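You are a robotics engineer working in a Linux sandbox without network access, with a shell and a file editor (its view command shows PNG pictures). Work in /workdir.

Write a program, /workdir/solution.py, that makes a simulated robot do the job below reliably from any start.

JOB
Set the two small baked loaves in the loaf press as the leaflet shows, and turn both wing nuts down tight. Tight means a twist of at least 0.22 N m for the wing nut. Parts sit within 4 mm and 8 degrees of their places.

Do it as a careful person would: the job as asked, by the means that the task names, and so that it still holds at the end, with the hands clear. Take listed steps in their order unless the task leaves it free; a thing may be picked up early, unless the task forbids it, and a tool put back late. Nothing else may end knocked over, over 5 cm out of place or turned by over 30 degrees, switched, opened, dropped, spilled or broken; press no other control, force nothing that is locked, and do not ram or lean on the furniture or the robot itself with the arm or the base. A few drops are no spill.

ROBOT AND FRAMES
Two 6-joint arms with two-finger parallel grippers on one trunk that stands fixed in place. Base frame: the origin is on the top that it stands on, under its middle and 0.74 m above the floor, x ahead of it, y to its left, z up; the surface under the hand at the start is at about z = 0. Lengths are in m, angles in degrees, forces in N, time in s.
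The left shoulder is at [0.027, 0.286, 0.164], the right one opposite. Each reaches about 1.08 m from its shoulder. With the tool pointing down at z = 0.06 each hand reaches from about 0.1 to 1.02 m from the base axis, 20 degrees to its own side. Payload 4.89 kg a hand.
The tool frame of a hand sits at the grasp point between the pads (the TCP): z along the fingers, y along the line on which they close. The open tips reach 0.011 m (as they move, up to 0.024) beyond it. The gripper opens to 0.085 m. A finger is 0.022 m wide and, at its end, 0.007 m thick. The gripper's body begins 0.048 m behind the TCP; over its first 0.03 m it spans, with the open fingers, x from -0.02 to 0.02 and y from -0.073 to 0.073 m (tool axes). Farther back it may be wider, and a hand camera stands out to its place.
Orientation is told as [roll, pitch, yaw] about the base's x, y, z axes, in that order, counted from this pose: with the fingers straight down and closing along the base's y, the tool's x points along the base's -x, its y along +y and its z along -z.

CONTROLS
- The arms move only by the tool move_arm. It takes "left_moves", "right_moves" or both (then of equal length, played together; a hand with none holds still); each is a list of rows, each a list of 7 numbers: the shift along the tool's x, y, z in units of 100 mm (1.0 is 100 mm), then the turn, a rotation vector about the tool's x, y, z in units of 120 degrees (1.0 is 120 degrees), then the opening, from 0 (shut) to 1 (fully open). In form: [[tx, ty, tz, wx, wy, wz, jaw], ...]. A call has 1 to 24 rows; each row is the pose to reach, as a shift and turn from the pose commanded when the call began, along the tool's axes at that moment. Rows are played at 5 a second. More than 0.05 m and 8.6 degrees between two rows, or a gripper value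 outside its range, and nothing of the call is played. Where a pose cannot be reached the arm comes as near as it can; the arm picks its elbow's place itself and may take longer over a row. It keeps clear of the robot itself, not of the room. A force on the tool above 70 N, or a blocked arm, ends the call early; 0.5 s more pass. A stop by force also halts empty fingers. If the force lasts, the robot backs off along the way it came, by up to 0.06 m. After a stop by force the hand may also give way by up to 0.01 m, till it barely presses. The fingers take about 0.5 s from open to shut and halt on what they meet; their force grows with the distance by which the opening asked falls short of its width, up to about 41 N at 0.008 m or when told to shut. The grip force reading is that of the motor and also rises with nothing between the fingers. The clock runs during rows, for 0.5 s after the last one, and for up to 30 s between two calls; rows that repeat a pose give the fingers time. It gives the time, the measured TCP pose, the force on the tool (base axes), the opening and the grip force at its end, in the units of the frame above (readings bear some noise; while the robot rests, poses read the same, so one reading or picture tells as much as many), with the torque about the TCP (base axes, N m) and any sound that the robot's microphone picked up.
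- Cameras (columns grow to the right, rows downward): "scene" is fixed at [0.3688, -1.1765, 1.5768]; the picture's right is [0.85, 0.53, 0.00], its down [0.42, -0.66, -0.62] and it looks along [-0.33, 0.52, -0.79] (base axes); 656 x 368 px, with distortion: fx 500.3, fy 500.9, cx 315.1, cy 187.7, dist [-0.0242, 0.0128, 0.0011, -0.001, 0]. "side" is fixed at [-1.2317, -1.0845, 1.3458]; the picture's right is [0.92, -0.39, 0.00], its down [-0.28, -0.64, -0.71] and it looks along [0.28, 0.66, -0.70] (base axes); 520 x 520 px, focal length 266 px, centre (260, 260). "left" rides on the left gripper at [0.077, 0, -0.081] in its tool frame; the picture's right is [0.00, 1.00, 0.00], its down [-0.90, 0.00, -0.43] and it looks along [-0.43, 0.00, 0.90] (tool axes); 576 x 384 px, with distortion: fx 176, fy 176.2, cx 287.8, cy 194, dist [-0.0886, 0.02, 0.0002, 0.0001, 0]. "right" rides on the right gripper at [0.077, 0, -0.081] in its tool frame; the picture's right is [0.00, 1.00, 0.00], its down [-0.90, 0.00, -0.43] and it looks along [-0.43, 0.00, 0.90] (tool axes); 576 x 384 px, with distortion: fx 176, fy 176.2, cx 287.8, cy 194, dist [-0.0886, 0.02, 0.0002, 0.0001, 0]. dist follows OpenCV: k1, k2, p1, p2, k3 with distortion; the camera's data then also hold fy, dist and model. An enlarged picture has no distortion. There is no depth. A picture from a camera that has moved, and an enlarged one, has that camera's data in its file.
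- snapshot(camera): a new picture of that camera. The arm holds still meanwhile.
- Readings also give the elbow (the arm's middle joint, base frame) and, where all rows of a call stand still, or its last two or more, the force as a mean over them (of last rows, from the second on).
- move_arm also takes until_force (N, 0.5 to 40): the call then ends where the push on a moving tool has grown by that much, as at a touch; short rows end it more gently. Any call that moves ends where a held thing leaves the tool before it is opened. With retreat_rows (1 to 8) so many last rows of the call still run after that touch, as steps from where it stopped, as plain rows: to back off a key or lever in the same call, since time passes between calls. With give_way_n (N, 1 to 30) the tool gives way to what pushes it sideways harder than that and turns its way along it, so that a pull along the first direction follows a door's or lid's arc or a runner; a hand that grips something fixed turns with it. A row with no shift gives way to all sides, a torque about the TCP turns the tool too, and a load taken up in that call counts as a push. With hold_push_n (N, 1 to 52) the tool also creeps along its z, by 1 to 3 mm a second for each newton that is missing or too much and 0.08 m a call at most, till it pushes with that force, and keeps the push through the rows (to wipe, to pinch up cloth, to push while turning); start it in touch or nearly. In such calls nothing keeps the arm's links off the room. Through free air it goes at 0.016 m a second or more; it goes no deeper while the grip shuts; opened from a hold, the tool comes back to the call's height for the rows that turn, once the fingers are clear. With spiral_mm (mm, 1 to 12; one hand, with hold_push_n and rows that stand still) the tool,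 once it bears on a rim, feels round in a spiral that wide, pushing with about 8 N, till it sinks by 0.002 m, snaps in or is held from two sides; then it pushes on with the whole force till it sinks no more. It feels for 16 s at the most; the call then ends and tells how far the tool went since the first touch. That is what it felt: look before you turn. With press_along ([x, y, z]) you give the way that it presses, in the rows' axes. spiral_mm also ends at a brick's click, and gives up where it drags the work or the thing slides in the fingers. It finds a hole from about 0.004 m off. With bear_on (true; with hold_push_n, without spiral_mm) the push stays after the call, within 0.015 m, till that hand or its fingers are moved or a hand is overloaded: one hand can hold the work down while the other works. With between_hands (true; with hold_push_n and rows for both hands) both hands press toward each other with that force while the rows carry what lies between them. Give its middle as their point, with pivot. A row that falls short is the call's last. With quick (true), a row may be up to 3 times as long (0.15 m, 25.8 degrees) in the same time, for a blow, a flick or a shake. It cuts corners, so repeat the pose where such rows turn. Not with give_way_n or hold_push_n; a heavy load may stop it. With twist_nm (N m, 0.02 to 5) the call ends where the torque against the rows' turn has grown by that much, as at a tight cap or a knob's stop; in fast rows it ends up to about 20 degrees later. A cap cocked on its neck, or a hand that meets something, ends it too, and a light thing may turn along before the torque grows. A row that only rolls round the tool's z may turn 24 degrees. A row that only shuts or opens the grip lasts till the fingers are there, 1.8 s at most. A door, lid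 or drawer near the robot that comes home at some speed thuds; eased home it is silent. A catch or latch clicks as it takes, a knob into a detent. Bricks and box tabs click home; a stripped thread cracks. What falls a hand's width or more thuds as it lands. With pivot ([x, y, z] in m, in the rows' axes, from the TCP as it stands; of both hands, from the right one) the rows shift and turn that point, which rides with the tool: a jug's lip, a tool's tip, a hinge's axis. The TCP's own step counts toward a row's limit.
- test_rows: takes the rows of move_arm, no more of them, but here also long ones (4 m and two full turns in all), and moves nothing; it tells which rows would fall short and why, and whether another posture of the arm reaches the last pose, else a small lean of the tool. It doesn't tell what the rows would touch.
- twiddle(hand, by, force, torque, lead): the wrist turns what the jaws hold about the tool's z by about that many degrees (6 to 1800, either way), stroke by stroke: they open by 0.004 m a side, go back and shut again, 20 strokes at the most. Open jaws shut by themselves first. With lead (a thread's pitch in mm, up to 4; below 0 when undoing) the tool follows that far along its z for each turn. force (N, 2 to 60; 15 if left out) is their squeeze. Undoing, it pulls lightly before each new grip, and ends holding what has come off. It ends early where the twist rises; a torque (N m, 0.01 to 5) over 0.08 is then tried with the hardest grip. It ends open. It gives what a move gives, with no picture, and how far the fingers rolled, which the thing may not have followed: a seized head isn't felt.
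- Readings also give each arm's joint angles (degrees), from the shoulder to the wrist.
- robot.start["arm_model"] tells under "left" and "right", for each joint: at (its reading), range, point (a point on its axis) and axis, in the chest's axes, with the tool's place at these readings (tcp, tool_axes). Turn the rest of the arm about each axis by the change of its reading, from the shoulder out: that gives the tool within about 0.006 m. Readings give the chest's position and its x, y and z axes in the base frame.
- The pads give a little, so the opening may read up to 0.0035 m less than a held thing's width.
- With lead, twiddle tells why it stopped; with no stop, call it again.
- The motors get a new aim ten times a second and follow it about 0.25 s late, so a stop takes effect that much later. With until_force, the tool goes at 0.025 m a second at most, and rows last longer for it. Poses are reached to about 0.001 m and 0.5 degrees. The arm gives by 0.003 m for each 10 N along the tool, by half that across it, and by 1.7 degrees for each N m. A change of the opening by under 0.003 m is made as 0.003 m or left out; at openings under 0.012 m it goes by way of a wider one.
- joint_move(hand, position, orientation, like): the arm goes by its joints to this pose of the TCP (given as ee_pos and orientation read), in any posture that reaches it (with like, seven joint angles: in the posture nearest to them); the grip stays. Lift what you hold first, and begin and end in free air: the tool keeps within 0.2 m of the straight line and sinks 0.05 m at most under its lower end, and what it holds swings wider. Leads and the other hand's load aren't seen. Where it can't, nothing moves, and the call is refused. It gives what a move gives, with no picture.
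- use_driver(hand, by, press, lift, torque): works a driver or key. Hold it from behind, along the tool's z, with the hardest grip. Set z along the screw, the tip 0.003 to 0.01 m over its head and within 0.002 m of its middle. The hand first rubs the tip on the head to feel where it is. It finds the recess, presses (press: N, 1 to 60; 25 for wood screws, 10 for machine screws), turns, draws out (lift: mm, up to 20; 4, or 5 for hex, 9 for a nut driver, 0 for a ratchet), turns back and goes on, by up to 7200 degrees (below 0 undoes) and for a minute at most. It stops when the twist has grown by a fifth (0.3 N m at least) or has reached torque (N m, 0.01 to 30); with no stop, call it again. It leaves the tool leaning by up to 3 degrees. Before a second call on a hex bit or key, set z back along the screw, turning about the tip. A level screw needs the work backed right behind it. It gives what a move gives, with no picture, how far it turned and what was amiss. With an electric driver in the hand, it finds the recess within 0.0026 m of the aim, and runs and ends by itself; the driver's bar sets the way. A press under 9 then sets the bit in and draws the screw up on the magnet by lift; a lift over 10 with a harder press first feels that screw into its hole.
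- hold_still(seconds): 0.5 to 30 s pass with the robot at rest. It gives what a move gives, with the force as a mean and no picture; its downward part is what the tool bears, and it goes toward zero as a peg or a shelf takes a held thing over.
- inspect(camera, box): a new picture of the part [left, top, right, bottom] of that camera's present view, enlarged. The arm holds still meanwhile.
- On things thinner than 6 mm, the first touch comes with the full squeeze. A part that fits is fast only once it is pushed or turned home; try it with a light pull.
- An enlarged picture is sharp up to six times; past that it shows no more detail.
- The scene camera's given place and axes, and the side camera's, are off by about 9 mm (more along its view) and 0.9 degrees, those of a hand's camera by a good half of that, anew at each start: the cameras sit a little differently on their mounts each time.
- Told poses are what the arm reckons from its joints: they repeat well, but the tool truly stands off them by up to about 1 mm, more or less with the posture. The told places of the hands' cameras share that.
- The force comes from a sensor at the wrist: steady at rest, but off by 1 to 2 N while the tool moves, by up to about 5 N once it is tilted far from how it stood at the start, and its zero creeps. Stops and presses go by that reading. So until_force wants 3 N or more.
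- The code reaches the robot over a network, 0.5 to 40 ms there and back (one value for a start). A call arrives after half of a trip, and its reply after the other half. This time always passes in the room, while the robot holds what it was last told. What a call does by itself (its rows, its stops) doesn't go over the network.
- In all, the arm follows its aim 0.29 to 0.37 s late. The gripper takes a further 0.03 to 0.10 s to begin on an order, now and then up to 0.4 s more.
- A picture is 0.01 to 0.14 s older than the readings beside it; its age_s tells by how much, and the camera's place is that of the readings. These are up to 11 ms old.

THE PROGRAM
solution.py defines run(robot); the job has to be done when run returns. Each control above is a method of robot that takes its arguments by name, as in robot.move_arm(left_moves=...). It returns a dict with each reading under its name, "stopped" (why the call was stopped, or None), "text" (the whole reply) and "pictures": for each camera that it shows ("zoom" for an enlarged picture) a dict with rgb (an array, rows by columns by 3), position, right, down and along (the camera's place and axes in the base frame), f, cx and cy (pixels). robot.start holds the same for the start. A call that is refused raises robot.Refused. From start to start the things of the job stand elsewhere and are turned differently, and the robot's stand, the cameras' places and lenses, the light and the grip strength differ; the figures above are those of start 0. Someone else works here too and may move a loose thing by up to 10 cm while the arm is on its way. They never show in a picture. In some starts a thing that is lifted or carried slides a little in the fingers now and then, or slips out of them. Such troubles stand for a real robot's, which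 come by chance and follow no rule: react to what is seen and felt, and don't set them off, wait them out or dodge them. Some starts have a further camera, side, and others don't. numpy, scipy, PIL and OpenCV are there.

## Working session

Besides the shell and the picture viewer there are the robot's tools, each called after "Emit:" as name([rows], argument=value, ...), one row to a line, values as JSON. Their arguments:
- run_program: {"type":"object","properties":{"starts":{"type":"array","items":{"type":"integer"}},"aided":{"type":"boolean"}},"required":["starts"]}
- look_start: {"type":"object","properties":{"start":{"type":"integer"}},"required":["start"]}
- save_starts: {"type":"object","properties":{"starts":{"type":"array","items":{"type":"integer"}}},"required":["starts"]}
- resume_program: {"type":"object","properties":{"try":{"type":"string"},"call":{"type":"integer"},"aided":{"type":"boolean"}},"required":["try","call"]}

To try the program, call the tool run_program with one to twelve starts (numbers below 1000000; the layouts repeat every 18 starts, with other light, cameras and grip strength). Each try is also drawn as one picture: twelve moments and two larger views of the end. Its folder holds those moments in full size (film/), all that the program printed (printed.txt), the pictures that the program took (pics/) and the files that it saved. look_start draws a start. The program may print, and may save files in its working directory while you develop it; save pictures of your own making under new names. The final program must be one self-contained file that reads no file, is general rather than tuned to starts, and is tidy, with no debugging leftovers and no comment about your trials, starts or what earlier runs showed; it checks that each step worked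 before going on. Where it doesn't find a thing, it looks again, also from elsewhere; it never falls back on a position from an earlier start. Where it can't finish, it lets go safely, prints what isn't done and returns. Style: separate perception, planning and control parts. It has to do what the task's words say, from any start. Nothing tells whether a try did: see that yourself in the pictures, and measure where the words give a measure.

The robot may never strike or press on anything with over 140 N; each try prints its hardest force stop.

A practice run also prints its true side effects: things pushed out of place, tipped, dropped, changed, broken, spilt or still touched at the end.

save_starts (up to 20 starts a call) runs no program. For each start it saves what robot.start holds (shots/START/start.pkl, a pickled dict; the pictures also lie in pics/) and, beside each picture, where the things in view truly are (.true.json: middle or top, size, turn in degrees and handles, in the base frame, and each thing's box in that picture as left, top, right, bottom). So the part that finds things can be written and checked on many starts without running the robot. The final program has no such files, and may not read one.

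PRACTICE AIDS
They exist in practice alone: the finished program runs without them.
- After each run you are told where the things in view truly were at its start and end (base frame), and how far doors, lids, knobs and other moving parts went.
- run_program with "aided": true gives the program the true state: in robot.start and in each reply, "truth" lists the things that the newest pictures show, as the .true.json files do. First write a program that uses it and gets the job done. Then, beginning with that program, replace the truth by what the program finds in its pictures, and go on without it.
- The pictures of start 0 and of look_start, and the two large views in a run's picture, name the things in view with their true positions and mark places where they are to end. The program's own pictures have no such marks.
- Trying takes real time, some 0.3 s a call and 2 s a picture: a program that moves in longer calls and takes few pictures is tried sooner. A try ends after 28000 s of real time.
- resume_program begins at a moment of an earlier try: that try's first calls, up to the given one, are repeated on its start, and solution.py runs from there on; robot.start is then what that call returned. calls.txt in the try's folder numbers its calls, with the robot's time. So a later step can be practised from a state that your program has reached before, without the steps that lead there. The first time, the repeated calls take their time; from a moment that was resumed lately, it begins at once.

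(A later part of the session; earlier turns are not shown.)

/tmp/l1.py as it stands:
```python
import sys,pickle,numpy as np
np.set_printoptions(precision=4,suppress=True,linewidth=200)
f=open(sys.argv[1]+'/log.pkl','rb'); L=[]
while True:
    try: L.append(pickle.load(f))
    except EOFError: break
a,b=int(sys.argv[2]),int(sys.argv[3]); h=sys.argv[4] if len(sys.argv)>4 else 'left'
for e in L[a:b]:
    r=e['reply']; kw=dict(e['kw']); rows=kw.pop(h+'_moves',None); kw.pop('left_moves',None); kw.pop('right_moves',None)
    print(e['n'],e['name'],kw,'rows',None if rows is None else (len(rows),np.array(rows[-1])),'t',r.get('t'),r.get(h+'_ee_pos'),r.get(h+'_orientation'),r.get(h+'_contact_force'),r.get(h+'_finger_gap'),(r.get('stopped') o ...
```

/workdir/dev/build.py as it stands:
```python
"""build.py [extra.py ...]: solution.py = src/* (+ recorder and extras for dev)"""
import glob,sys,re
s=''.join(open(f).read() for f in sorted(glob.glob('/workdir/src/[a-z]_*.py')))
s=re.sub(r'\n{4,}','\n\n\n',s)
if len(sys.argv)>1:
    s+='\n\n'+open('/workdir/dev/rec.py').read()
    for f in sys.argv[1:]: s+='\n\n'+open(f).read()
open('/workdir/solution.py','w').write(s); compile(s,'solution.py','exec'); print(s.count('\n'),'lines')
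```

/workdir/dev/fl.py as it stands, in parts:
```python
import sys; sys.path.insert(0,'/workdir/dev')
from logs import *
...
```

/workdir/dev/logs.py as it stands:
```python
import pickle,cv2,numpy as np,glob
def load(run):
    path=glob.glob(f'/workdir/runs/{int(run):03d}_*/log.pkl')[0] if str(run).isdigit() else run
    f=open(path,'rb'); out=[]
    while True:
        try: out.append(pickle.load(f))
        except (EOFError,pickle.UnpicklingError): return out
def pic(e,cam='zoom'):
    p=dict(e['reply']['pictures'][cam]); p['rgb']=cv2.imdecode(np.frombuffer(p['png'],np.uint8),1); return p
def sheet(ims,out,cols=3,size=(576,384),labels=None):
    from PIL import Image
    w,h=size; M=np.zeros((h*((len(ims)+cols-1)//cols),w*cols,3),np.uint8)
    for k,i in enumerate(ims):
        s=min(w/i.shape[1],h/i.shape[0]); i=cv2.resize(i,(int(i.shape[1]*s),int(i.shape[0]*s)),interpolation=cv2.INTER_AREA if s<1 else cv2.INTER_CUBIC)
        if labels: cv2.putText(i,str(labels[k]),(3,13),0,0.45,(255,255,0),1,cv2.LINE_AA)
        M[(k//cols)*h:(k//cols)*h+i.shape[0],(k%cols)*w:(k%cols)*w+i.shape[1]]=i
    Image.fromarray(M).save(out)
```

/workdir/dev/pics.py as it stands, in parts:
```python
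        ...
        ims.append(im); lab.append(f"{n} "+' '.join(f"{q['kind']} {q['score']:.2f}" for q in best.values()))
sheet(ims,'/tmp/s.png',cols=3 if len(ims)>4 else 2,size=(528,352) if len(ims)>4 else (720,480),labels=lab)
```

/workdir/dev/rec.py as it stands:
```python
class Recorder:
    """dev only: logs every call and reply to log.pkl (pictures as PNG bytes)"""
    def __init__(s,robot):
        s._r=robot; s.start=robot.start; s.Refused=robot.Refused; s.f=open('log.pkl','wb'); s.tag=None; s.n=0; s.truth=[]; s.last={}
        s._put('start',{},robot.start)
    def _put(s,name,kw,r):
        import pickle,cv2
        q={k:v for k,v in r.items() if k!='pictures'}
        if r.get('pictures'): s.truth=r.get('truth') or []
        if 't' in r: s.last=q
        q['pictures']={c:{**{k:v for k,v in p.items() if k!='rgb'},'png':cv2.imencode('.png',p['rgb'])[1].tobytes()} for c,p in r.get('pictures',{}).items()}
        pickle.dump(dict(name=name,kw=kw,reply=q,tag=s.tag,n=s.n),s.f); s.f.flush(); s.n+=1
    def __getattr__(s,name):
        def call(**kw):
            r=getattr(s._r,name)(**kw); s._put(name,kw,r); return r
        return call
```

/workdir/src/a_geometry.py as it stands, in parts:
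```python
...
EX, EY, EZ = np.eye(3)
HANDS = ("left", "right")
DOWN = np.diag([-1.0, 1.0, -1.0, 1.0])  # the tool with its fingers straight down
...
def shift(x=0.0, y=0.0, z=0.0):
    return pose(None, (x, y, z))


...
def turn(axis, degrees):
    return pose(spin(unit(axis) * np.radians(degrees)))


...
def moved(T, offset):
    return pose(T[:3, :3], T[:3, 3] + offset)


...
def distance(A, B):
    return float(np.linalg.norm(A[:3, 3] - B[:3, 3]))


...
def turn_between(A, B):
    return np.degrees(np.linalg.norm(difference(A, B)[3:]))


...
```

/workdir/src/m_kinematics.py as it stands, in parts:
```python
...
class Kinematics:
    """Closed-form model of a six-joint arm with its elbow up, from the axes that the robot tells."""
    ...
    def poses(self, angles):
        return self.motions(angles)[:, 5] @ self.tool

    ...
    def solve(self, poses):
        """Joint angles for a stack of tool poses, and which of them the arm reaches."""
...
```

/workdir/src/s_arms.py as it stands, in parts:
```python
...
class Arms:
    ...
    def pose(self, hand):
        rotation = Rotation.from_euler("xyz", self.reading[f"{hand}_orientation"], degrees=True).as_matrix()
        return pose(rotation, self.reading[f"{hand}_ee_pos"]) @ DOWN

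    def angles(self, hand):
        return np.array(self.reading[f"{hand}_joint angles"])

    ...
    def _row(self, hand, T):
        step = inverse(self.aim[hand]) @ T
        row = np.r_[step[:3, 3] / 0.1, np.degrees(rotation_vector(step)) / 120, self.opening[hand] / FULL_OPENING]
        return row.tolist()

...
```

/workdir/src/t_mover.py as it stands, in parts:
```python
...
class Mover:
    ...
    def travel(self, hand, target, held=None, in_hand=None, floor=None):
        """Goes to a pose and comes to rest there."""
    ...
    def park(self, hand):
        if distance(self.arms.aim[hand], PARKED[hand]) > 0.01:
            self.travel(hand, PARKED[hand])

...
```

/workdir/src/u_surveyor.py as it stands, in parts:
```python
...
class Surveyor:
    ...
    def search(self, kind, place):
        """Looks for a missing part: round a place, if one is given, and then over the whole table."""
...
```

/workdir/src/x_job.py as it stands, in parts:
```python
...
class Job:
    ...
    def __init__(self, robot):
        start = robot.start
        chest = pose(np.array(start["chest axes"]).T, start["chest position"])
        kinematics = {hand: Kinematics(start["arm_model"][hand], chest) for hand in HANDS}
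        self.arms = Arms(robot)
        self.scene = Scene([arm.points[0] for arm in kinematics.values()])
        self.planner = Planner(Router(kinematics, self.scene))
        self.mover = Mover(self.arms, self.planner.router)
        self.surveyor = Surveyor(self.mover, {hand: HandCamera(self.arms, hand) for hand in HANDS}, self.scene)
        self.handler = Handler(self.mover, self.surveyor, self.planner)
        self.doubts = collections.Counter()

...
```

```bash
cd /workdir; python3 /tmp/l1.py runs/011_start1 313 322 | cut -c1-330; python3 /tmp/l1.py runs/011_start1 345 372 | cut -c1-300; python3 - <<'E'
import sys; sys.path.insert(0,'/workdir/dev')
from logs import *
L=load('/workdir/runs/011_start1/log.pkl')
for n in (314,320,321,346,347,348,366,392): print(n,L[n]['reply']['text'][:600].replace('\n',' | '),'\n')
E
```

```text
313 move_arm {} rows (15, array([ 1.1401,  1.3248,  0.3047, -0.0786,  0.0407, -0.9233,  0.5412])) t 457.7 [0.2521, 0.2723, 0.1545] [8.3, -5.1, 74.5] [0.2, 0.9, 0.4] 0.0459 
314 move_arm {} rows (15, array([-0.5087,  0.6472,  0.6338, -0.0615, -0.0313, -0.6623,  0.5412])) t 461.4 [0.1965, 0.3453, 0.1057] [-0.6, -16.2, 154.8] [0.8, 0.7, 0.8] 0.0459 
315 hold_still {'seconds': 0.5} rows None t 462.4 [0.1965, 0.3453, 0.1057] [-0.6, -16.2, 154.8] [0.7, 0.7, 0.6] 0.0459 
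316 inspect {'camera': 'left', 'box': [226, 129, 344, 208]} rows None t None None None None None 
317 move_arm {} rows (1, array([0.    , 0.    , 0.    , 0.    , 0.    , 0.    , 0.6812])) t 463.5 [0.1965, 0.3453, 0.1057] [-0.6, -16.2, 154.8] [0.7, 0.9, 0.6] 0.0581 
318 move_arm {} rows (3, array([-0.1242, -0.0042, -0.4325,  0.    ,  0.    ,  0.    ,  0.6812])) t 464.3 [0.1963, 0.3453, 0.1089] [-0.6, -16.2, 154.8] [0.7, 0.9, 0.3] 0.0581 
319 hold_still {'seconds': 0.5} rows None t 465.3 [0.1964, 0.3453, 0.1089] [-0.6, -16.2, 154.8] [0.7, 0.7, 0.0] 0.0581 
320 move_arm {} rows (17, array([-0.218 , -0.0111, -0.818 , -0.0703, -0.0254,  0.7337,  0.5412])) t 467.3 [0.1963, 0.3453, 0.11] [-0.6, -16.2, 154.8] [0.7, 0.8, -0.2] 0.0459 
321 hold_still {'seconds': 0.5} rows None t 468.3 [0.1963, 0.3453, 0.11] [-0.6, -16.2, 154.8] [0.5, 1.0, 0.0] 0.0459 
345 move_arm {} rows (3, array([-0.0544, -0.0005, -0.1925,  0.    ,  0.    ,  0.    ,  0.    ])) t 496.0 [0.1976, 0.3455, 0.0589] [-0.2, -16.0, 166.0] [0.6, 0.4, -0.6] 0.0317 
346 move_arm {} rows (14, array([ 0.392 ,  0.4366, -1.0891,  0.0384,  0.0535,  0.6008,  0.    ])) t 499.5 [0.2526, 0.2863, 0.1526] [8.1, -2.9, 93.5] [-0.1, 0.6, 0.0] 0.0317 
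347 move_arm {} rows (14, array([ 1.4724, -0.234 , -0.2606,  0.0965,  0.0039,  0.8962,  0.    ])) t 503.0 [0.288, 0.1396, 0.1685] [-6.0, 0.7, -13.7] [-0.1, -0.2, -0.8] 0.0317 
348 hold_still {'seconds': 0.5} rows None t 504.0 [0.288, 0.1397, 0.1685] [-6.1, 0.7, -13.7] [-0.3, -0.4, -0.7] 0.0317 
349 move_arm {} rows (3, array([ 0.0055, -0.0473, -0.4475,  0.    ,  0.    ,  0.    ,  0.    ])) t 505.2 [0.2879, 0.1398, 0.2133] [-6.0, 0.7, -13.7] [0.0, -0.9, -0.7] 0.0317 
350 hold_still {'seconds': 0.5} rows None t 506.2 [0.2879, 0.1398, 0.2133] [-6.1, 0.7, -13.7] [-0.3, -0.8, -0.5] 0.0317 
351 move_arm {} rows (13, array([ 0.4789,  1.2997,  1.2897, -0.0932, -0.1436, -0.3554,  0.    ])) t 509.6 [0.267, 0.2646, 0.0719] [0.1, -15.2, 29.7] [-0.9, 0.3, 0.2] 0.0317 
352 hold_still {'seconds': 0.5} rows None t 510.6 [0.267, 0.2646, 0.072] [0.1, -15.2, 29.7] [-1.1, 0.3, 0.4] 0.0317 
353 inspect {'camera': 'left', 'box': [189, 148, 376, 272]} rows None t None None None None None 
354 move_arm {} rows (3, array([ 0.0405, -0.0057,  0.1478,  0.0003, -0.0054, -0.0008,  0.    ])) t 511.9 [0.268, 0.2645, 0.0612] [-0.2, -15.4, 29.8] [-1.2, 0.2, 0.4] 0.0317 
355 hold_still {'seconds': 0.5} rows None t 512.9 [0.268, 0.2645, 0.0612] [-0.2, -15.4, 29.8] [-1.5, 0.4, 0.1] 0.0317 
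356 inspect {'camera': 'left', 'box': [198, 153, 369, 267]} rows None t None None None None None 
357 move_arm {} rows (2, array([ 0.014 , -0.0016,  0.0362, -0.0001, -0.0018, -0.0007,  0.    ])) t 514.1 [0.268, 0.2645, 0.0612] [-0.2, -15.4, 29.8] [-1.2, 0.3, 0.2] 0.0317 
358 move_arm {'until_force': 4} rows (4, array([0.0136, 0.0001, 0.0481, 0.    , 0.    , 0.    , 0.    ])) t 515.3 [0.268, 0.2645, 0.0612] [-0.2, -15.4, 29.8] [-1.3, 0.2, 0.3] 0.0317 
359 move_arm {} rows (2, array([-0.0325, -0.0106, -0.1369,  0.    ,  0.    ,  0.    ,  0.    ])) t 516.4 [0.2671, 0.263, 0.075] [-0.1, -15.4, 29.8] [-1.5, 0.3, -0.4] 0.0317 
360 move_arm {'until_force': 4} rows (9, array([0.0383, 0.0003, 0.1353, 0.    , 0.    , 0.    , 0.    ])) t 518.8 [0.2674, 0.2629, 0.061] [-0.2, -15.4, 29.8] [-0.9, 0.3, 0.2] 0.0317 
361 move_arm {} rows (2, array([-0.0493, -0.0002, -0.1301,  0.    ,  0.    ,  0.    ,  0.    ])) t 519.9 [0.2683, 0.2634, 0.0753] [-0.2, -15.4, 29.8] [-1.0, 0.3, -0.7] 0.0317 
362 move_arm {'until_force': 4} rows (8, array([0.0378, 0.0002, 0.1333, 0.    , 0.    , 0.    , 0.    ])) t 522.1 [0.2686, 0.2636, 0.061] [-0.2, -15.4, 29.8] [-1.1, 0.4, 0.1] 0.0317 
363 move_arm {} rows (2, array([-0.0435,  0.0101, -0.1317,  0.    ,  0.    ,  0.    ,  0.    ])) t 523.2 [0.2684, 0.2647, 0.0746] [-0.1, -15.4, 29.8] [-1.5, -0.1, -0.2] 0.0317 
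364 move_arm {'until_force': 4} rows (8, array([0.0378, 0.0002, 0.1333, 0.    , 0.    , 0.    , 0.    ])) t 525.4 [0.2686, 0.2647, 0.0613] [-0.2, -15.4, 29.8] [-1.1, 0.0, 0.4] 0.0317 
365 move_arm {} rows (2, array([-0.0328,  0.0101, -0.1379,  0.    ,  0.    ,  0.    ,  0.    ])) t 526.5 [0.2674, 0.265, 0.075] [-0.2, -15.4, 29.8] [-1.1, 0.3, -0.7] 0.0317 
366 move_arm {'until_force': 4} rows (9, array([0.0386, 0.0003, 0.1362, 0.    , 0.    , 0.    , 0.    ])) t 528.9 [0.2677, 0.2651, 0.0623] [-0.2, -15.4, 29.8] [-1.0, 0.5, 0.0] 0.0317 
367 move_arm {} rows (2, array([ 0.0092, -0.0007, -0.0285, -0.0012, -0.0034, -0.0014,  0.    ])) t 530.0 [0.2663, 0.2642, 0.0642] [0.2, -15.8, 30.2] [-1.4, 0.4, 0.4] 0.0317 
368 move_arm {'until_force': 4} rows (9, array([0.0413, 0.0003, 0.1458, 0.    , 0.    , 0.    , 0.    ])) t 531.5 [0.2664, 0.2643, 0.0622] [0.2, -15.8, 30.2] [-1.5, 0.2, 0.1] 0.0317 
369 move_arm {} rows (2, array([ 0.0002, -0.0104, -0.0261,  0.0031, -0.0001,  0.0018,  0.    ])) t 532.5 [0.2658, 0.2633, 0.0646] [-0.2, -16.1, 29.8] [-1.1, -0.1, -0.6] 0.0317 
370 move_arm {'until_force': 4} rows (9, array([0.041 , 0.0003, 0.1449, 0.    , 0.    , 0.    , 0.    ])) t 533.8 [0.2659, 0.2632, 0.0639] [-0.2, -16.1, 29.8] [-1.2, 0.3, -0.2] 0.0317 
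371 move_arm {} rows (2, array([-0.0102, -0.0231, -0.023 , -0.0012,  0.0024, -0.0014,  0.    ])) t 534.8 [0.2672, 0.2612, 0.0658] [0.2, -15.8, 30.2] [-1.3, 0.3, 0.1] 0.0317 
314 t: 461.4 | left_ee_pos: [0.1965, 0.3453, 0.1057] | left_orientation: [-0.6, -16.2, 154.8] | left_contact_force: [0.8, 0.7, 0.8] | left_ft_torque: [-0.14, 0.1, 0.05] | left_finger_gap: 0.0459 | left_grip_force: 0.1 | left_joint angles: [-8.7, -44.1, 0.0, 150.1, 92.8, 99.4, 147.1] | left_elbow: [-0.231, 0.3681, 0.469] | right_ee_pos: [0.3789, -0.499, 0.3307] | right_orientation: [-0.1, 0.1, 90.0] | right_contact_force: [-0.8, -0.1, 0.6] | right_ft_torque: [0.01, -0.1, 0.0] | right_finger_gap: 0.0244 | right_grip_force: 0.0 | right_joint angles: [-37.9, -26.7, 0.0, 112.5, 85.9, 90.1, -127.9] | right_elbow: [-0.087, -0.2969, 0.5 

320 t: 467.3 | left_ee_pos: [0.1963, 0.3453, 0.11] | left_orientation: [-0.6, -16.2, 154.8] | left_contact_force: [0.7, 0.8, -0.2] | left_ft_torque: [-0.13, 0.11, 0.01] | left_finger_gap: 0.0459 | left_grip_force: 0.0 | left_joint angles: [-8.7, -44.4, 0.0, 149.6, 91.9, 99.4, 147.1] | left_elbow: [-0.2331, 0.368, 0.468] | left hand out of reach, approached as far as the arm can: row 1 (row 1: the arm would meet the robot's body; short by 0.013 m and 0.0 degrees) | right_ee_pos: [0.3789, -0.499, 0.3307] | right_orientation: [-0.1, 0.1, 90.0] | right_contact_force: [-0.8, 0.1, 0.6] | right_ft_torque: [-0.02, -0.11, -0.01] | ri 

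321 t: 468.3 | left_ee_pos: [0.1963, 0.3453, 0.11] | left_orientation: [-0.6, -16.2, 154.8] | left_contact_force: [0.5, 1.0, 0.0] | left_mean force: [0.69, 0.89, 0.03] | left_ft_torque: [-0.16, 0.08, 0.02] | left_finger_gap: 0.0459 | left_grip_force: 0.1 | left_joint angles: [-8.7, -44.4, 0.0, 149.6, 91.9, 99.4, 147.1] | left_elbow: [-0.2331, 0.368, 0.468] | right_ee_pos: [0.3789, -0.499, 0.3307] | right_orientation: [-0.1, 0.1, 90.0] | right_contact_force: [-0.5, 0.0, 0.3] | right_mean force: [-0.6, 0.11, 0.54] | right_ft_torque: [0.0, -0.08, -0.01] | right_finger_gap: 0.0244 | right_grip_force: 0.1 | right_joint angles: [-37.9,  

346 t: 499.5 | left_ee_pos: [0.2526, 0.2863, 0.1526] | left_orientation: [8.1, -2.9, 93.5] | left_contact_force: [-0.1, 0.6, 0.0] | left_ft_torque: [-0.09, -0.02, -0.01] | left_finger_gap: 0.0317 | left_grip_force: 33.4 | left_joint angles: [2.5, -34.9, 0.0, 140.6, 97.4, 92.1, 96.3] | left_elbow: [-0.183, 0.4229, 0.5129] | right_ee_pos: [0.3789, -0.499, 0.3307] | right_orientation: [-0.1, 0.1, 90.0] | right_contact_force: [-0.5, 0.2, 0.4] | right_ft_torque: [-0.03, -0.07, 0.0] | right_finger_gap: 0.0244 | right_grip_force: 0.0 | right_joint angles: [-37.9, -26.7, 0.0, 112.5, 85.9, 90.1, -127.9] | right_elbow: [-0.087, -0.2969, 0 

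347 t: 503.0 | left_ee_pos: [0.288, 0.1396, 0.1685] | left_orientation: [-6.0, 0.7, -13.7] | left_contact_force: [-0.1, -0.2, -0.8] | left_ft_torque: [-0.01, 0.01, 0.02] | left_finger_gap: 0.0317 | left_grip_force: 34.1 | left_joint angles: [24.7, -18.7, 0.0, 132.5, 114.3, 83.9, 11.0] | left_elbow: [-0.0669, 0.471, 0.5669] | right_ee_pos: [0.3789, -0.499, 0.3307] | right_orientation: [-0.1, 0.1, 90.0] | right_contact_force: [-0.8, 0.1, 0.5] | right_ft_torque: [-0.03, -0.11, 0.0] | right_finger_gap: 0.0244 | right_grip_force: 0.0 | right_joint angles: [-37.9, -26.7, 0.0, 112.5, 85.9, 90.1, -127.9] | right_elbow: [-0.087, -0.2969, 

348 t: 504.0 | left_ee_pos: [0.288, 0.1397, 0.1685] | left_orientation: [-6.1, 0.7, -13.7] | left_contact_force: [-0.3, -0.4, -0.7] | left_mean force: [-0.12, -0.29, -0.58] | left_ft_torque: [0.02, -0.03, 0.02] | left_finger_gap: 0.0317 | left_grip_force: 33.4 | left_joint angles: [24.7, -18.7, 0.0, 132.5, 114.3, 83.9, 11.1] | left_elbow: [-0.0671, 0.471, 0.5661] | right_ee_pos: [0.3789, -0.499, 0.3307] | right_orientation: [-0.1, 0.1, 90.0] | right_contact_force: [-0.6, 0.3, 0.4] | right_mean force: [-0.5, 0.19, 0.52] | right_ft_torque: [-0.04, -0.08, 0.01] | right_finger_gap: 0.0244 | right_grip_force: 0.2 | right_joint angles:  

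366 t: 528.9 | left_ee_pos: [0.2677, 0.2651, 0.0623] | left_orientation: [-0.2, -15.4, 29.8] | left_contact_force: [-1.0, 0.5, 0.0] | left_ft_torque: [-0.13, -0.11, 0.0] | left_finger_gap: 0.0317 | left_grip_force: 33.8 | left_joint angles: [17.0, -25.3, 0.0, 159.1, 144.7, 101.1, 45.8] | left_elbow: [-0.115, 0.4659, 0.548] | right_ee_pos: [0.3789, -0.499, 0.3307] | right_orientation: [-0.1, 0.1, 90.0] | right_contact_force: [-0.3, 0.3, 0.4] | right_ft_torque: [-0.04, -0.03, 0.0] | right_finger_gap: 0.0244 | right_grip_force: 0.1 | right_joint angles: [-37.9, -26.7, 0.0, 112.5, 85.9, 90.1, -127.9] | right_elbow: [-0.0871, -0.297, 

392 t: 562.0 | left_ee_pos: [0.258, 0.2635, 0.0701] | left_orientation: [-0.1, -15.6, 30.2] | left_contact_force: [-0.9, 0.4, 0.5] | left_ft_torque: [-0.12, -0.09, 0.0] | left_finger_gap: 0.0317 | left_grip_force: 34.0 | left_joint angles: [18.6, -28.7, 0.0, 158.7, 140.5, 101.6, 47.7] | left_elbow: [-0.136, 0.4781, 0.537] | left hand out of reach, approached as far as the arm can: row 3 (row 3: the arm would meet the robot's body; short by 0.004 m and 0.0 degrees) | right_ee_pos: [0.3789, -0.499, 0.3307] | right_orientation: [-0.1, 0.1, 90.0] | right_contact_force: [-0.6, 0.2, 0.3] | right_ft_torque: [-0.03, -0.08, 0.0] | ri 
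```

```bash
cd /workdir; cat > dev/e8.py <<'E'
def run(robot):
    import pickle,time
    job=Job(robot); arms=job.arms; rng=np.random.default_rng(int(abs(robot.start['left_ee_pos'][0])*1e4)); out=[]
    for h in HANDS: job.mover.floor=0.2; job.mover.park(h)
    hand='left'; K=job.planner.router.kinematics[hand]; t0=time.time()
    job.mover.travel(hand,shift(0.42,0.3,0.25)@DOWN); q0=job.planner.router.angles(hand,arms.aim[hand])
    while time.time()-t0<200:
        yaw=rng.uniform(-180,180); lean=rng.choice([0,15,30,45,60,75])*rng.choice([1,1,-.5]); way=rng.uniform(0,360)
        R=turn(EZ,way)@turn(EY,lean)@turn(EZ,yaw-way)@DOWN
        T=moved(R,[rng.uniform(0.1,0.36),rng.uniform(-0.1,0.55),rng.uniform(0.03,0.25)])
        q,ok=K.solve(T[None])
        if not ok[0] or q[0,2]<125: continue
        q=q[0]; qm=np.r_[q0[:3],q[3]-(q[2]-q0[2])+0*(q[1]-q0[1]),q[4:]]
        Q=np.vstack([np.linspace(q0,q,13)[1:]])
        P=K.poses(Q)
        try: r=robot.test_rows(left_moves=[arms._row(hand,A) for A in P])
        except robot.Refused as e: print(e); continue
        out.append((Q,P,r['text'],{k:v for k,v in r.items() if k not in('text','pictures')}))
    pickle.dump((robot.start['arm_model'],out),open('probe.pkl','wb')); print(len(out)); print([o[2] for o in out if 'body' in o[2]][:2]); print(out[0][2:])
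E
python3 dev/build.py dev/e8.py
```

```text
2061 lines
```

Emit:
run_program(starts=[6,0,1,3], aided=true)

```text
start 6: the program ran to its end; ended at 82 s after 1540 calls; force stops 0; side effects: none; picture: runs/012_start6/film.png
truly, at the start (base frame, m): press base middle [0.295, 0.045, 0.08], turned -90.0 degrees; press bar middle [0.397, 0.045, 0.019], turned -90.0 degrees; press mould middle [0.47, 0.332, 0.039], turned 148.0 degrees; small baked loaf middle [0.38, -0.195, 0.032], turned -87.0 degrees; pressing plate middle [0.473, -0.11, 0.027], turned -90.0 degrees; wooden spacer middle [0.191, 0.239, 0.02], turned 174.0 degrees; black washer middle [0.47, 0.185, 0.022], turned -90.0 degrees; press mould middle [0.34, 0.332, 0.039], turned 142.0 degrees; small baked loaf middle [0.241, -0.162, 0.032], turned -149.0 degrees; pressing plate middle [0.542, -0.252, 0.023], turned -40.0 degrees; wooden spacer middle [0.172, 0.324, 0.015], turned -92.0 degrees; black washer middle [0.47, 0.13, 0.022], turned -90.0 degrees; wing nut middle [0.458, 0.045, 0.02], turned 28.0 degrees; wing nut middle [0.336, 0.244, 0.02], turned 164.0 degrees; loaf press leaflet middle [0.625, 0.045, 0.133], turned -90.0 degrees; green board middle [0.365, 0.045, 0.013], turned -90.0 degrees
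truly, at the end (base frame, m): press base middle [0.295, 0.045, 0.08], turned -90.0 degrees; press bar middle [0.397, 0.045, 0.019], turned -90.0 degrees; press mould middle [0.47, 0.332, 0.039], turned 148.0 degrees; small baked loaf middle [0.38, -0.195, 0.032], turned -87.0 degrees; pressing plate middle [0.473, -0.11, 0.027], turned -90.0 degrees; wooden spacer middle [0.191, 0.239, 0.02], turned 174.0 degrees; black washer middle [0.47, 0.185, 0.022], turned -90.0 degrees; press mould middle [0.34, 0.332, 0.039], turned 142.0 degrees; small baked loaf middle [0.241, -0.162, 0.032], turned -149.0 degrees; pressing plate middle [0.542, -0.252, 0.023], turned -40.0 degrees; wooden spacer middle [0.172, 0.324, 0.015], turned -92.0 degrees; black washer middle [0.47, 0.13, 0.022], turned -90.0 degrees; wing nut middle [0.458, 0.045, 0.02], turned 28.0 degrees; wing nut middle [0.336, 0.244, 0.02], turned 164.0 degrees; red napkin middle [0.356, 0.535, 0.021], its own corners [[0.315, 0.556, 0.001], [0.341, 0.435, 0.003], [0.331, 0.595, 0.03], [0.366, 0.623, 0.001]], 20% lying open; green board middle [0.365, 0.045, 0.013], turned -90.0 degrees
'every row is in reach': '', 'truth': [{'name': 'press base', 'centre': [0.295, 0.045, 0.08], 'size': [0.29, 0.1, 0.137], 'yaw': -90.0, 'tilt': 0, 'foot_top_z': [0.012, 0.149]}, {'name': 'press bar', 'centre': [0.397, 0.045, 0.019], 'size': [0.284, 0.032, 0.014], 'yaw': -90.0, 'tilt': 0, 'foot_top_z': [0.012, 0.026]}, {'name': 'press mould', 'centre': [0.47, 0.332, 0.039], 'size': [0.092, 0.058, 0.054], 'yaw': 148.0, 'tilt': 0, 'foot_top_z': [0.012, 0.066]}, {'name': 'small baked loaf', 'centre': [0.38, -0.195, 0.032], 'size': [0.082, 0.048, 0.04], 'yaw': -87.0, 'tilt': 0, 'foot_top_z': [0.012, 0.052]}, {'name': 'pressing plate',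 'centre': [0.473, -0.11, 0.027], 'size': [0.083, 0.049, 0.029], 'yaw': -90.0, 'tilt': 0, 'foot_top_z': [0.012, 0.041]}, {'name': 'wooden spacer', 'centre': [0.191, 0.239, 0.02], 'size': [0.032, 0.032, 0.03], 'yaw': 174.0, 'tilt': 27, 'foot_top_z': [-0.003, 0.043]}, {'name': 'black washer', 'centre': [0.47, 0.185, 0.022], 'size': [0.024, 0.024, 0.004], 'yaw': -90.0, 'tilt': 0, 'foot_top_z': [0.02, 0.024]}, {'name': 'press mould', 'centre': [0.34, 0.332, 0.039], 'size': [0.092, 0.058, 0.054], 'yaw': 142.0, 'tilt': 0, 'foot_top_z': [0.012, 0.066]}, {'name': 'small baked loaf', 'centre': [0.241, -0.162, 0.032], 'size': [0.082, 0.048, 0.04], 'yaw': -149.0, 'tilt': 0, 'foot_top_z': [0.012, 0.052]}, {'name': 'pressing plate', 'centre': [0.542, -0.252, 0.023], 'size': [0.083, 0.049, 0.029], 'yaw': -40.0, 'tilt': 10, 'foot_top_z': [0.0, 0.046]}, {'name': 'wooden spacer', 'centre': [0.172, 0.324, 0.015], 'size': [0.032, 0.032, 0.03], 'yaw': -92.0, 'tilt': 90, 'foot_top_z': [-0.006, 0.036]}, {'name': 'black washer', 'centre': [0.47, 0.13, 0.022], 'size': [0.024, 0.024, 0.004], 'yaw': -90.0, 'tilt': 0, 'foot_top_z': [0.02, 0.024]}, {'name': 'wing nut', 'centre': [0.458, 0.045, 0.02], 'size': [0.042, 0.017, 0.021], 'yaw': 28.0, 'tilt': 90, 'foot_top_z': [0.006, 0.034]}, {'name': 'wing nut', 'centre': [0.336, 0.244, 0.02], 'size': [0.042, 0.017, 0.021], 'yaw': 164.0, 'tilt': 90, 'foot_top_z': [0.006, 0.034]}, {'name': 'red napkin', 'centre': [0.356, 0.535, 0.021], 'corners': [[0.276, 0.472, 0.007], [0.341, 0.435, 0.003], [0.406, 0.63, 0.016], [0.35, 0.627, 0.014]], 'top_z': 0.06, 'own_corners': [[0.315, 0.556, 0.001], [0.341, 0.435, 0.003], [0.331, 0.595, 0.03], [0.366, 0.623, 0.001]], 'lies_open': 0.2}, {'name': 'green board', 'centre': [0.365, 0.045, 0.013], 'size': [0.68, 0.31, 0.025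], 'yaw': -90.0, 'tilt': 0, 'foot_top_z': [0.0, 0.025]}]})

start 0: the program ran to its end; ended at 35 s after 1608 calls; force stops 0; side effects: none; picture: runs/012_start0/film.png
truly, at the start (base frame, m): press base middle [0.202, 0.012, 0.078], turned -99.0 degrees; press bar middle [0.397, 0.045, 0.019], turned -90.0 degrees; press mould middle [0.463, 0.392, 0.038], turned -85.0 degrees; small baked loaf middle [0.38, -0.195, 0.032], turned -87.0 degrees; pressing plate middle [0.461, -0.141, 0.027], turned -105.0 degrees; wooden spacer middle [0.215, 0.211, 0.027], turned 89.0 degrees; black washer middle [0.47, 0.185, 0.022], turned -90.0 degrees; press mould middle [0.401, 0.278, 0.039], turned 160.0 degrees; small baked loaf middle [0.272, -0.256, 0.032], turned 41.0 degrees; pressing plate middle [0.441, -0.301, 0.025], turned -53.0 degrees; wooden spacer middle [0.237, 0.354, 0.027], turned 123.0 degrees; black washer middle [0.47, 0.13, 0.022], turned -90.0 degrees; wing nut middle [0.47, 0.065, 0.023], turned -90.0 degrees; wing nut middle [0.439, 0.044, 0.02], turned -88.0 degrees; loaf press leaflet middle [0.626, 0.037, 0.133], turned -90.0 degrees; green board middle [0.365, 0.045, 0.013], turned -90.0 degrees
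truly, at the end (base frame, m): press base middle [0.202, 0.012, 0.078], turned -99.0 degrees; press bar middle [0.397, 0.045, 0.019], turned -90.0 degrees; press mould middle [0.463, 0.392, 0.038], turned -85.0 degrees; small baked loaf middle [0.38, -0.195, 0.032], turned -87.0 degrees; pressing plate middle [0.461, -0.141, 0.027], turned -105.0 degrees; wooden spacer middle [0.215, 0.211, 0.027], turned 89.0 degrees; black washer middle [0.47, 0.185, 0.022], turned -90.0 degrees; press mould middle [0.401, 0.278, 0.039], turned 160.0 degrees; small baked loaf middle [0.272, -0.256, 0.032], turned 41.0 degrees; pressing plate middle [0.441, -0.301, 0.025], turned -53.0 degrees; wooden spacer middle [0.237, 0.354, 0.027], turned 123.0 degrees; black washer middle [0.47, 0.13, 0.022], turned -90.0 degrees; wing nut middle [0.47, 0.065, 0.023], turned -90.0 degrees; wing nut middle [0.439, 0.044, 0.02], turned -88.0 degrees; red napkin middle [0.356, 0.535, 0.021], its own corners [[0.315, 0.556, 0.001], [0.341, 0.435, 0.003], [0.331, 0.595, 0.03], [0.366, 0.623, 0.001]], 20% lying open; green board middle [0.365, 0.045, 0.013], turned -90.0 degrees
arm reaches the last pose)", 'truth': [{'name': 'press base', 'centre': [0.202, 0.012, 0.078], 'size': [0.29, 0.1, 0.137], 'yaw': -99.0, 'tilt': 10, 'foot_top_z': [-0.002, 0.158]}, {'name': 'press bar', 'centre': [0.397, 0.045, 0.019], 'size': [0.284, 0.032, 0.014], 'yaw': -90.0, 'tilt': 0, 'foot_top_z': [0.012, 0.026]}, {'name': 'press mould', 'centre': [0.463, 0.392, 0.038], 'size': [0.092, 0.058, 0.054], 'yaw': -85.0, 'tilt': 14, 'foot_top_z': [0.0, 0.076]}, {'name': 'small baked loaf', 'centre': [0.38, -0.195, 0.032], 'size': [0.082, 0.048, 0.04], 'yaw': -87.0, 'tilt': 0, 'foot_top_z': [0.012, 0.052]}, {'name': 'pressing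 plate', 'centre': [0.461, -0.141, 0.027], 'size': [0.083, 0.049, 0.029], 'yaw': -105.0, 'tilt': 0, 'foot_top_z': [0.012, 0.041]}, {'name': 'wooden spacer', 'centre': [0.215, 0.211, 0.027], 'size': [0.032, 0.032, 0.03], 'yaw': 89.0, 'tilt': 0, 'foot_top_z': [0.012, 0.042]}, {'name': 'black washer', 'centre': [0.47, 0.185, 0.022], 'size': [0.024, 0.024, 0.004], 'yaw': -90.0, 'tilt': 0, 'foot_top_z': [0.02, 0.024]}, {'name': 'press mould', 'centre': [0.401, 0.278, 0.039], 'size': [0.092, 0.058, 0.054], 'yaw': 160.0, 'tilt': 0, 'foot_top_z': [0.012, 0.066]}, {'name': 'small baked loaf', 'centre': [0.272, -0.256, 0.032], 'size': [0.082, 0.048, 0.04], 'yaw': 41.0, 'tilt': 0, 'foot_top_z': [0.012, 0.052]}, {'name': 'pressing plate', 'centre': [0.441, -0.301, 0.025], 'size': [0.083, 0.049, 0.029], 'yaw': -53.0, 'tilt': 14, 'foot_top_z': [0.0, 0.051]}, {'name': 'wooden spacer', 'centre': [0.237, 0.354, 0.027], 'size': [0.032, 0.032, 0.03], 'yaw': 123.0, 'tilt': 0, 'foot_top_z': [0.012, 0.042]}, {'name': 'black washer', 'centre': [0.47, 0.13, 0.022], 'size': [0.024, 0.024, 0.004], 'yaw': -90.0, 'tilt': 0, 'foot_top_z': [0.02, 0.024]}, {'name': 'wing nut', 'centre': [0.47, 0.065, 0.023], 'size': [0.042, 0.017, 0.021], 'yaw': -90.0, 'tilt': 0, 'foot_top_z': [0.012, 0.033]}, {'name': 'wing nut', 'centre': [0.439, 0.044, 0.02], 'size': [0.042, 0.017, 0.021], 'yaw': -88.0, 'tilt': 90, 'foot_top_z': [0.006, 0.034]}, {'name': 'red napkin', 'centre': [0.356, 0.535, 0.021], 'corners': [[0.276, 0.472, 0.007], [0.341, 0.435, 0.003], [0.406, 0.63, 0.016], [0.35, 0.627, 0.014]], 'top_z': 0.06, 'own_corners': [[0.315, 0.556, 0.001], [0.341, 0.435, 0.003], [0.331, 0.595, 0.03], [0.366, 0.623, 0.001]], 'lies_open': 0.2}, {'name': 'green board', 'centre': [0.365, 0.045, 0.013], 'size': [0.68, 0.31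, 0.025], 'yaw': -90.0, 'tilt': 0, 'foot_top_z': [0.0, 0.025]}]})

start 1: the program ran to its end; ended at 22 s after 1666 calls; force stops 0; side effects: none; picture: runs/012_start1/film.png
truly, at the start (base frame, m): press base middle [0.218, 0.041, 0.078], turned -178.0 degrees; press bar middle [0.397, 0.045, 0.019], turned -90.0 degrees; press mould middle [0.49, 0.323, 0.039], turned -78.0 degrees; small baked loaf middle [0.373, -0.275, 0.032], turned -38.0 degrees; pressing plate middle [0.473, -0.11, 0.027], turned -90.0 degrees; wooden spacer middle [0.309, 0.405, 0.015], turned -107.0 degrees; black washer middle [0.47, 0.185, 0.022], turned -90.0 degrees; press mould middle [0.382, 0.362, 0.039], turned 86.0 degrees; small baked loaf middle [0.182, -0.109, 0.02], turned 94.0 degrees; pressing plate middle [0.492, -0.262, 0.027], turned 144.0 degrees; wooden spacer middle [0.193, 0.347, 0.015], turned 116.0 degrees; black washer middle [0.47, 0.13, 0.022], turned -90.0 degrees; wing nut middle [0.334, -0.165, 0.021], turned 89.0 degrees; wing nut middle [0.378, -0.175, 0.021], turned 34.0 degrees; loaf press leaflet middle [0.625, 0.045, 0.133], turned -90.0 degrees; green board middle [0.365, 0.045, 0.013], turned -90.0 degrees
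truly, at the end (base frame, m): press base middle [0.218, 0.041, 0.078], turned -178.0 degrees; press bar middle [0.397, 0.045, 0.019], turned -90.0 degrees; press mould middle [0.49, 0.323, 0.039], turned -78.0 degrees; small baked loaf middle [0.373, -0.275, 0.032], turned -38.0 degrees; pressing plate middle [0.473, -0.11, 0.027], turned -90.0 degrees; wooden spacer middle [0.309, 0.405, 0.015], turned -107.0 degrees; black washer middle [0.47, 0.185, 0.022], turned -90.0 degrees; press mould middle [0.382, 0.362, 0.039], turned 86.0 degrees; small baked loaf middle [0.182, -0.109, 0.02], turned 94.0 degrees; pressing plate middle [0.492, -0.262, 0.027], turned 144.0 degrees; wooden spacer middle [0.193, 0.347, 0.015], turned 116.0 degrees; black washer middle [0.47, 0.13, 0.022], turned -90.0 degrees; wing nut middle [0.334, -0.165, 0.021], turned 89.0 degrees; wing nut middle [0.378, -0.175, 0.021], turned 34.0 degrees; red napkin middle [0.356, 0.535, 0.021], its own corners [[0.315, 0.555, 0.001], [0.341, 0.435, 0.003], [0.331, 0.595, 0.03], [0.366, 0.623, 0.001]], 20% lying open; green board middle [0.365, 0.045, 0.013], turned -90.0 degrees
 reaches the last pose from here)", 'truth': [{'name': 'press base', 'centre': [0.218, 0.041, 0.078], 'size': [0.29, 0.1, 0.137], 'yaw': -178.0, 'tilt': 1, 'foot_top_z': [0.008, 0.149]}, {'name': 'press bar', 'centre': [0.397, 0.045, 0.019], 'size': [0.284, 0.032, 0.014], 'yaw': -90.0, 'tilt': 0, 'foot_top_z': [0.012, 0.026]}, {'name': 'press mould', 'centre': [0.49, 0.323, 0.039], 'size': [0.092, 0.058, 0.054], 'yaw': -78.0, 'tilt': 0, 'foot_top_z': [0.012, 0.066]}, {'name': 'small baked loaf', 'centre': [0.373, -0.275, 0.032], 'size': [0.082, 0.048, 0.04], 'yaw': -38.0, 'tilt': 0, 'foot_top_z': [0.012, 0.052]}, {'name':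 'pressing plate', 'centre': [0.473, -0.11, 0.027], 'size': [0.083, 0.049, 0.029], 'yaw': -90.0, 'tilt': 0, 'foot_top_z': [0.012, 0.041]}, {'name': 'wooden spacer', 'centre': [0.309, 0.405, 0.015], 'size': [0.032, 0.032, 0.03], 'yaw': -107.0, 'tilt': 0, 'foot_top_z': [0.0, 0.03]}, {'name': 'black washer', 'centre': [0.47, 0.185, 0.022], 'size': [0.024, 0.024, 0.004], 'yaw': -90.0, 'tilt': 0, 'foot_top_z': [0.02, 0.024]}, {'name': 'press mould', 'centre': [0.382, 0.362, 0.039], 'size': [0.092, 0.058, 0.054], 'yaw': 86.0, 'tilt': 0, 'foot_top_z': [0.012, 0.066]}, {'name': 'small baked loaf', 'centre': [0.182, -0.109, 0.02], 'size': [0.082, 0.048, 0.04], 'yaw': 94.0, 'tilt': 0, 'foot_top_z': [0.0, 0.04]}, {'name': 'pressing plate', 'centre': [0.492, -0.262, 0.027], 'size': [0.083, 0.049, 0.029], 'yaw': 144.0, 'tilt': 0, 'foot_top_z': [0.012, 0.041]}, {'name': 'wooden spacer', 'centre': [0.193, 0.347, 0.015], 'size': [0.032, 0.032, 0.03], 'yaw': 116.0, 'tilt': 0, 'foot_top_z': [0.0, 0.03]}, {'name': 'black washer', 'centre': [0.47, 0.13, 0.022], 'size': [0.024, 0.024, 0.004], 'yaw': -90.0, 'tilt': 0, 'foot_top_z': [0.02, 0.024]}, {'name': 'wing nut', 'centre': [0.334, -0.165, 0.021], 'size': [0.042, 0.017, 0.021], 'yaw': 89.0, 'tilt': 90, 'foot_top_z': [0.012, 0.029]}, {'name': 'wing nut', 'centre': [0.378, -0.175, 0.021], 'size': [0.042, 0.017, 0.021], 'yaw': 34.0, 'tilt': 90, 'foot_top_z': [0.012, 0.029]}, {'name': 'red napkin', 'centre': [0.356, 0.535, 0.021], 'corners': [[0.276, 0.472, 0.007], [0.341, 0.435, 0.003], [0.406, 0.63, 0.016], [0.35, 0.626, 0.014]], 'top_z': 0.06, 'own_corners': [[0.315, 0.555, 0.001], [0.341, 0.435, 0.003], [0.331, 0.595, 0.03], [0.366, 0.623, 0.001]], 'lies_open': 0.2}, {'name': 'green board', 'centre': [0.365, 0.045, 0.013], 'size': [0.68,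 0.31, 0.025], 'yaw': -90.0, 'tilt': 0, 'foot_top_z': [0.0, 0.025]}]})

start 3: the program ran to its end; ended at 69 s after 1548 calls; force stops 0; side effects: none; picture: runs/012_start3/film.png
truly, at the start (base frame, m): press base middle [0.192, 0.018, 0.077], turned -80.0 degrees; press bar middle [0.397, 0.045, 0.019], turned -90.0 degrees; press mould middle [0.477, 0.372, 0.039], turned -2.0 degrees; small baked loaf middle [0.38, -0.195, 0.032], turned -87.0 degrees; pressing plate middle [0.473, -0.11, 0.027], turned -90.0 degrees; wooden spacer middle [0.192, 0.235, 0.015], turned -66.0 degrees; black washer middle [0.47, 0.185, 0.022], turned -90.0 degrees; press mould middle [0.425, 0.281, 0.039], turned 15.0 degrees; small baked loaf middle [0.198, -0.184, 0.029], turned -158.0 degrees; pressing plate middle [0.453, -0.309, 0.024], turned -117.0 degrees; wooden spacer middle [0.18, 0.354, 0.015], turned -85.0 degrees; black washer middle [0.47, 0.13, 0.022], turned -90.0 degrees; wing nut middle [0.449, 0.063, 0.021], turned 104.0 degrees; wing nut middle [0.493, -0.038, 0.021], turned 137.0 degrees; loaf press leaflet middle [0.625, 0.045, 0.133], turned -90.0 degrees; green board middle [0.365, 0.045, 0.013], turned -90.0 degrees
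truly, at the end (base frame, m): press base middle [0.192, 0.018, 0.077], turned -80.0 degrees; press bar middle [0.397, 0.045, 0.019], turned -90.0 degrees; press mould middle [0.477, 0.372, 0.039], turned -2.0 degrees; small baked loaf middle [0.38, -0.195, 0.032], turned -87.0 degrees; pressing plate middle [0.473, -0.11, 0.027], turned -90.0 degrees; wooden spacer middle [0.192, 0.235, 0.015], turned -66.0 degrees; black washer middle [0.47, 0.185, 0.022], turned -90.0 degrees; press mould middle [0.425, 0.281, 0.039], turned 15.0 degrees; small baked loaf middle [0.198, -0.184, 0.029], turned -158.0 degrees; pressing plate middle [0.453, -0.309, 0.024], turned -117.0 degrees; wooden spacer middle [0.18, 0.354, 0.015], turned -85.0 degrees; black washer middle [0.47, 0.13, 0.022], turned -90.0 degrees; wing nut middle [0.449, 0.063, 0.021], turned 104.0 degrees; wing nut middle [0.493, -0.038, 0.021], turned 137.0 degrees; red napkin middle [0.356, 0.535, 0.021], its own corners [[0.315, 0.555, 0.001], [0.341, 0.435, 0.003], [0.331, 0.595, 0.03], [0.366, 0.623, 0.001]], 20% lying open; green board middle [0.365, 0.045, 0.013], turned -90.0 degrees
 about the base axes)", 'truth': [{'name': 'press base', 'centre': [0.192, 0.018, 0.077], 'size': [0.29, 0.1, 0.137], 'yaw': -80.0, 'tilt': 10, 'foot_top_z': [-0.001, 0.156]}, {'name': 'press bar', 'centre': [0.397, 0.045, 0.019], 'size': [0.284, 0.032, 0.014], 'yaw': -90.0, 'tilt': 0, 'foot_top_z': [0.012, 0.026]}, {'name': 'press mould', 'centre': [0.477, 0.372, 0.039], 'size': [0.092, 0.058, 0.054], 'yaw': -2.0, 'tilt': 0, 'foot_top_z': [0.012, 0.066]}, {'name': 'small baked loaf', 'centre': [0.38, -0.195, 0.032], 'size': [0.082, 0.048, 0.04], 'yaw': -87.0, 'tilt': 0, 'foot_top_z': [0.012, 0.052]}, {'name': 'pressing plate',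 'centre': [0.473, -0.11, 0.027], 'size': [0.083, 0.049, 0.029], 'yaw': -90.0, 'tilt': 0, 'foot_top_z': [0.012, 0.041]}, {'name': 'wooden spacer', 'centre': [0.192, 0.235, 0.015], 'size': [0.032, 0.032, 0.03], 'yaw': -66.0, 'tilt': 0, 'foot_top_z': [0.0, 0.03]}, {'name': 'black washer', 'centre': [0.47, 0.185, 0.022], 'size': [0.024, 0.024, 0.004], 'yaw': -90.0, 'tilt': 0, 'foot_top_z': [0.02, 0.024]}, {'name': 'press mould', 'centre': [0.425, 0.281, 0.039], 'size': [0.092, 0.058, 0.054], 'yaw': 15.0, 'tilt': 0, 'foot_top_z': [0.012, 0.066]}, {'name': 'small baked loaf', 'centre': [0.198, -0.184, 0.029], 'size': [0.082, 0.048, 0.04], 'yaw': -158.0, 'tilt': 15, 'foot_top_z': [-0.002, 0.061]}, {'name': 'pressing plate', 'centre': [0.453, -0.309, 0.024], 'size': [0.083, 0.049, 0.029], 'yaw': -117.0, 'tilt': 12, 'foot_top_z': [0.0, 0.048]}, {'name': 'wooden spacer', 'centre': [0.18, 0.354, 0.015], 'size': [0.032, 0.032, 0.03], 'yaw': -85.0, 'tilt': 90, 'foot_top_z': [-0.006, 0.036]}, {'name': 'black washer', 'centre': [0.47, 0.13, 0.022], 'size': [0.024, 0.024, 0.004], 'yaw': -90.0, 'tilt': 0, 'foot_top_z': [0.02, 0.024]}, {'name': 'wing nut', 'centre': [0.449, 0.063, 0.021], 'size': [0.042, 0.017, 0.021], 'yaw': 104.0, 'tilt': 90, 'foot_top_z': [0.012, 0.029]}, {'name': 'wing nut', 'centre': [0.493, -0.038, 0.021], 'size': [0.042, 0.017, 0.021], 'yaw': 137.0, 'tilt': 90, 'foot_top_z': [0.012, 0.029]}, {'name': 'red napkin', 'centre': [0.356, 0.535, 0.021], 'corners': [[0.276, 0.472, 0.007], [0.341, 0.435, 0.003], [0.406, 0.63, 0.016], [0.35, 0.626, 0.014]], 'top_z': 0.06, 'own_corners': [[0.315, 0.555, 0.001], [0.341, 0.435, 0.003], [0.331, 0.595, 0.03], [0.366, 0.623, 0.001]], 'lies_open': 0.2}, {'name': 'green board', 'centre': [0.365, 0.045, 0.013], 'size': [0.68, 0.31,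 0.025], 'yaw': -90.0, 'tilt': 0, 'foot_top_z': [0.0, 0.025]}]})
```

```bash
cd /workdir; cat > /tmp/b.py <<'E'
exec(open('/workdir/dev/fl.py').read())
import collections
am,out=pickle.load(open('runs/012_start6/probe.pkl','rb'))
C=collections.Counter(); ex={}
for Q,P,text,r in out:
    t=re.sub(r'-?[\d.]+','#',text); t=re.sub(r'(row #[^;|]*?\)[,;] )+','R.. ',t)[:260]; C[t]+=1; ex[t]=text
for t,c in C.most_common(9): print(c,ex[t][:700],'\n')
print(list(out[0][3].keys()))
E
python3 /tmp/b.py
```

```text
1078 every row is in reach 

104 left hand would fall short: row 12 (row 12: the arm would meet the robot's body; short by 0.005 m and 1.0 degrees; no clear posture reaches the last pose from here; it does with the tool turned by [-12.0, 5.0, 8.0] degrees about the base axes) 

81 left hand would fall short: row 11, 12 (row 11: joint 6 at its end (1 is at the shoulder); short by 0.004 m and 28.0 degrees; another posture of the arm reaches the last pose) 

59 left hand would fall short: row 11, 12 (row 11: the arm would meet the robot's body; short by 0.003 m and 2.0 degrees; no clear posture reaches the last pose from here; it does with the tool turned by [-8.0, 10.0, -7.0] degrees about the base axes) 

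35 left hand would fall short: row 10, 11, 12 (row 10: the arm would meet the robot's body; short by 0.009 m and 3.0 degrees; no clear posture reaches the last pose from here; it does with the tool turned by [-4.0, 13.0, -7.0] degrees about the base axes) 

33 left hand would fall short: row 9, 10, 11, 12 (row 9: the arm would meet the robot's body; short by 0.005 m and 1.0 degrees; no clear posture reaches the last pose from here; it does with the tool turned by [15.0, -3.0, 0.0] degrees about the base axes) 

22 left hand would fall short: row 9, 10, 11, 12 (row 9: the arm would meet the robot's body; short by 0.004 m and 1.0 degrees; no clear posture reaches the last pose from here) 

21 left hand would fall short: row 8, 9, 10, 11, 12 (row 8: the arm would meet the robot's body; short by 0.01 m and 7.0 degrees; no clear posture reaches the last pose from here) 

19 left hand would fall short: row 10, 11, 12 (row 10: the arm would meet the robot's body; short by 0.019 m and 5.0 degrees; no clear posture reaches the last pose from here) 

['stopped', 'every row is in reach', 'truth']
```

```bash
cd /workdir; cat > /tmp/b.py <<'E'
exec(open('/workdir/dev/fl.py').read())
B=[];OK=[]
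for s in (6,0,1,3):
    am,out=pickle.load(open(f'runs/012_start{s}/probe.pkl','rb'))
    for Q,P,text,r in out:
        m=re.search(r"\(row (\d+): the arm would meet the robot's body; short by ([\d.]+) m and ([\d.]+) deg",text)
        if m:
            k=int(m[1])-1; d=float(m[2]); a=float(m[3])
            if k==0: continue
            L=distance(P[k],P[k-1]); A=turn_between(P[k],P[k-1]); f=1-min(1,d/L if L/0.001>A/1 else a/A)
            B.append(Q[k-1]+(Q[k]-Q[k-1])*f)
        elif 'every' in text: OK.append(Q[-1])
B=np.array(B);OK=np.array(OK); print(len(B),len(OK)); pickle.dump((B,OK),open('/tmp/bound.pkl','wb'))
st=pickle.load(open('shots/3/start.pkl','rb')); K=Kinematics(st['arm_model']['left'],pose(np.array(st['chest axes']).T,st['chest position']))
np.set_printoptions(precision=3)
print(K.points,K.axes,K.rest,K.wrist,K.tool)
import matplotlib; matplotlib.use('Agg'); import matplotlib.pyplot as pl
f,ax=pl.subplots(2,3,figsize=(17,10)); ax=ax.ravel()
for a,(i,j) in zip(ax,((2,3),(2,1),(0,1),(3,4),(2,4),(2,5))):
    a.plot(OK[:,i],OK[:,j],'.',ms=2,c='g'); a.plot(B[:,i],B[:,j],'.',ms=3,c='r'); a.set_xlabel(f'q{i}'); a.set_ylabel(f'q{j}')
pl.tight_layout(); pl.savefig('/tmp/s.png',dpi=85)
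E
python3 /tmp/b.py
```

```text
1489 4516
[[0.06  0.42  0.164]
 [0.031 0.285 0.164]
 [0.084 0.408 0.588]
 [0.459 0.328 0.507]
 [0.432 0.204 0.507]
 [0.53  0.183 0.407]] [[ 0.     0.    -1.   ]
 [ 0.208  0.978  0.   ]
 [ 0.208  0.978  0.   ]
 [-0.208 -0.978  0.   ]
 [ 0.978 -0.208  0.001]
 [-0.001  0.     1.   ]] [ 11.98   3.48  98.54 102.08  90.01  11.97] [0.53  0.183 0.507] [[-1.     0.     0.001  0.53 ]
 [ 0.     1.    -0.     0.183]
 [-0.001 -0.    -1.     0.265]
 [ 0.     0.     0.     1.   ]]Traceback (most recent call last):
  File "/tmp/b.py", line 17, in <module>
    import matplotlib; matplotlib.use('Agg'); import matplotlib.pyplot as pl
    ^^^^^^^^^^^^^^^^^
ModuleNotFoundError: No module named 'matplotlib'
```

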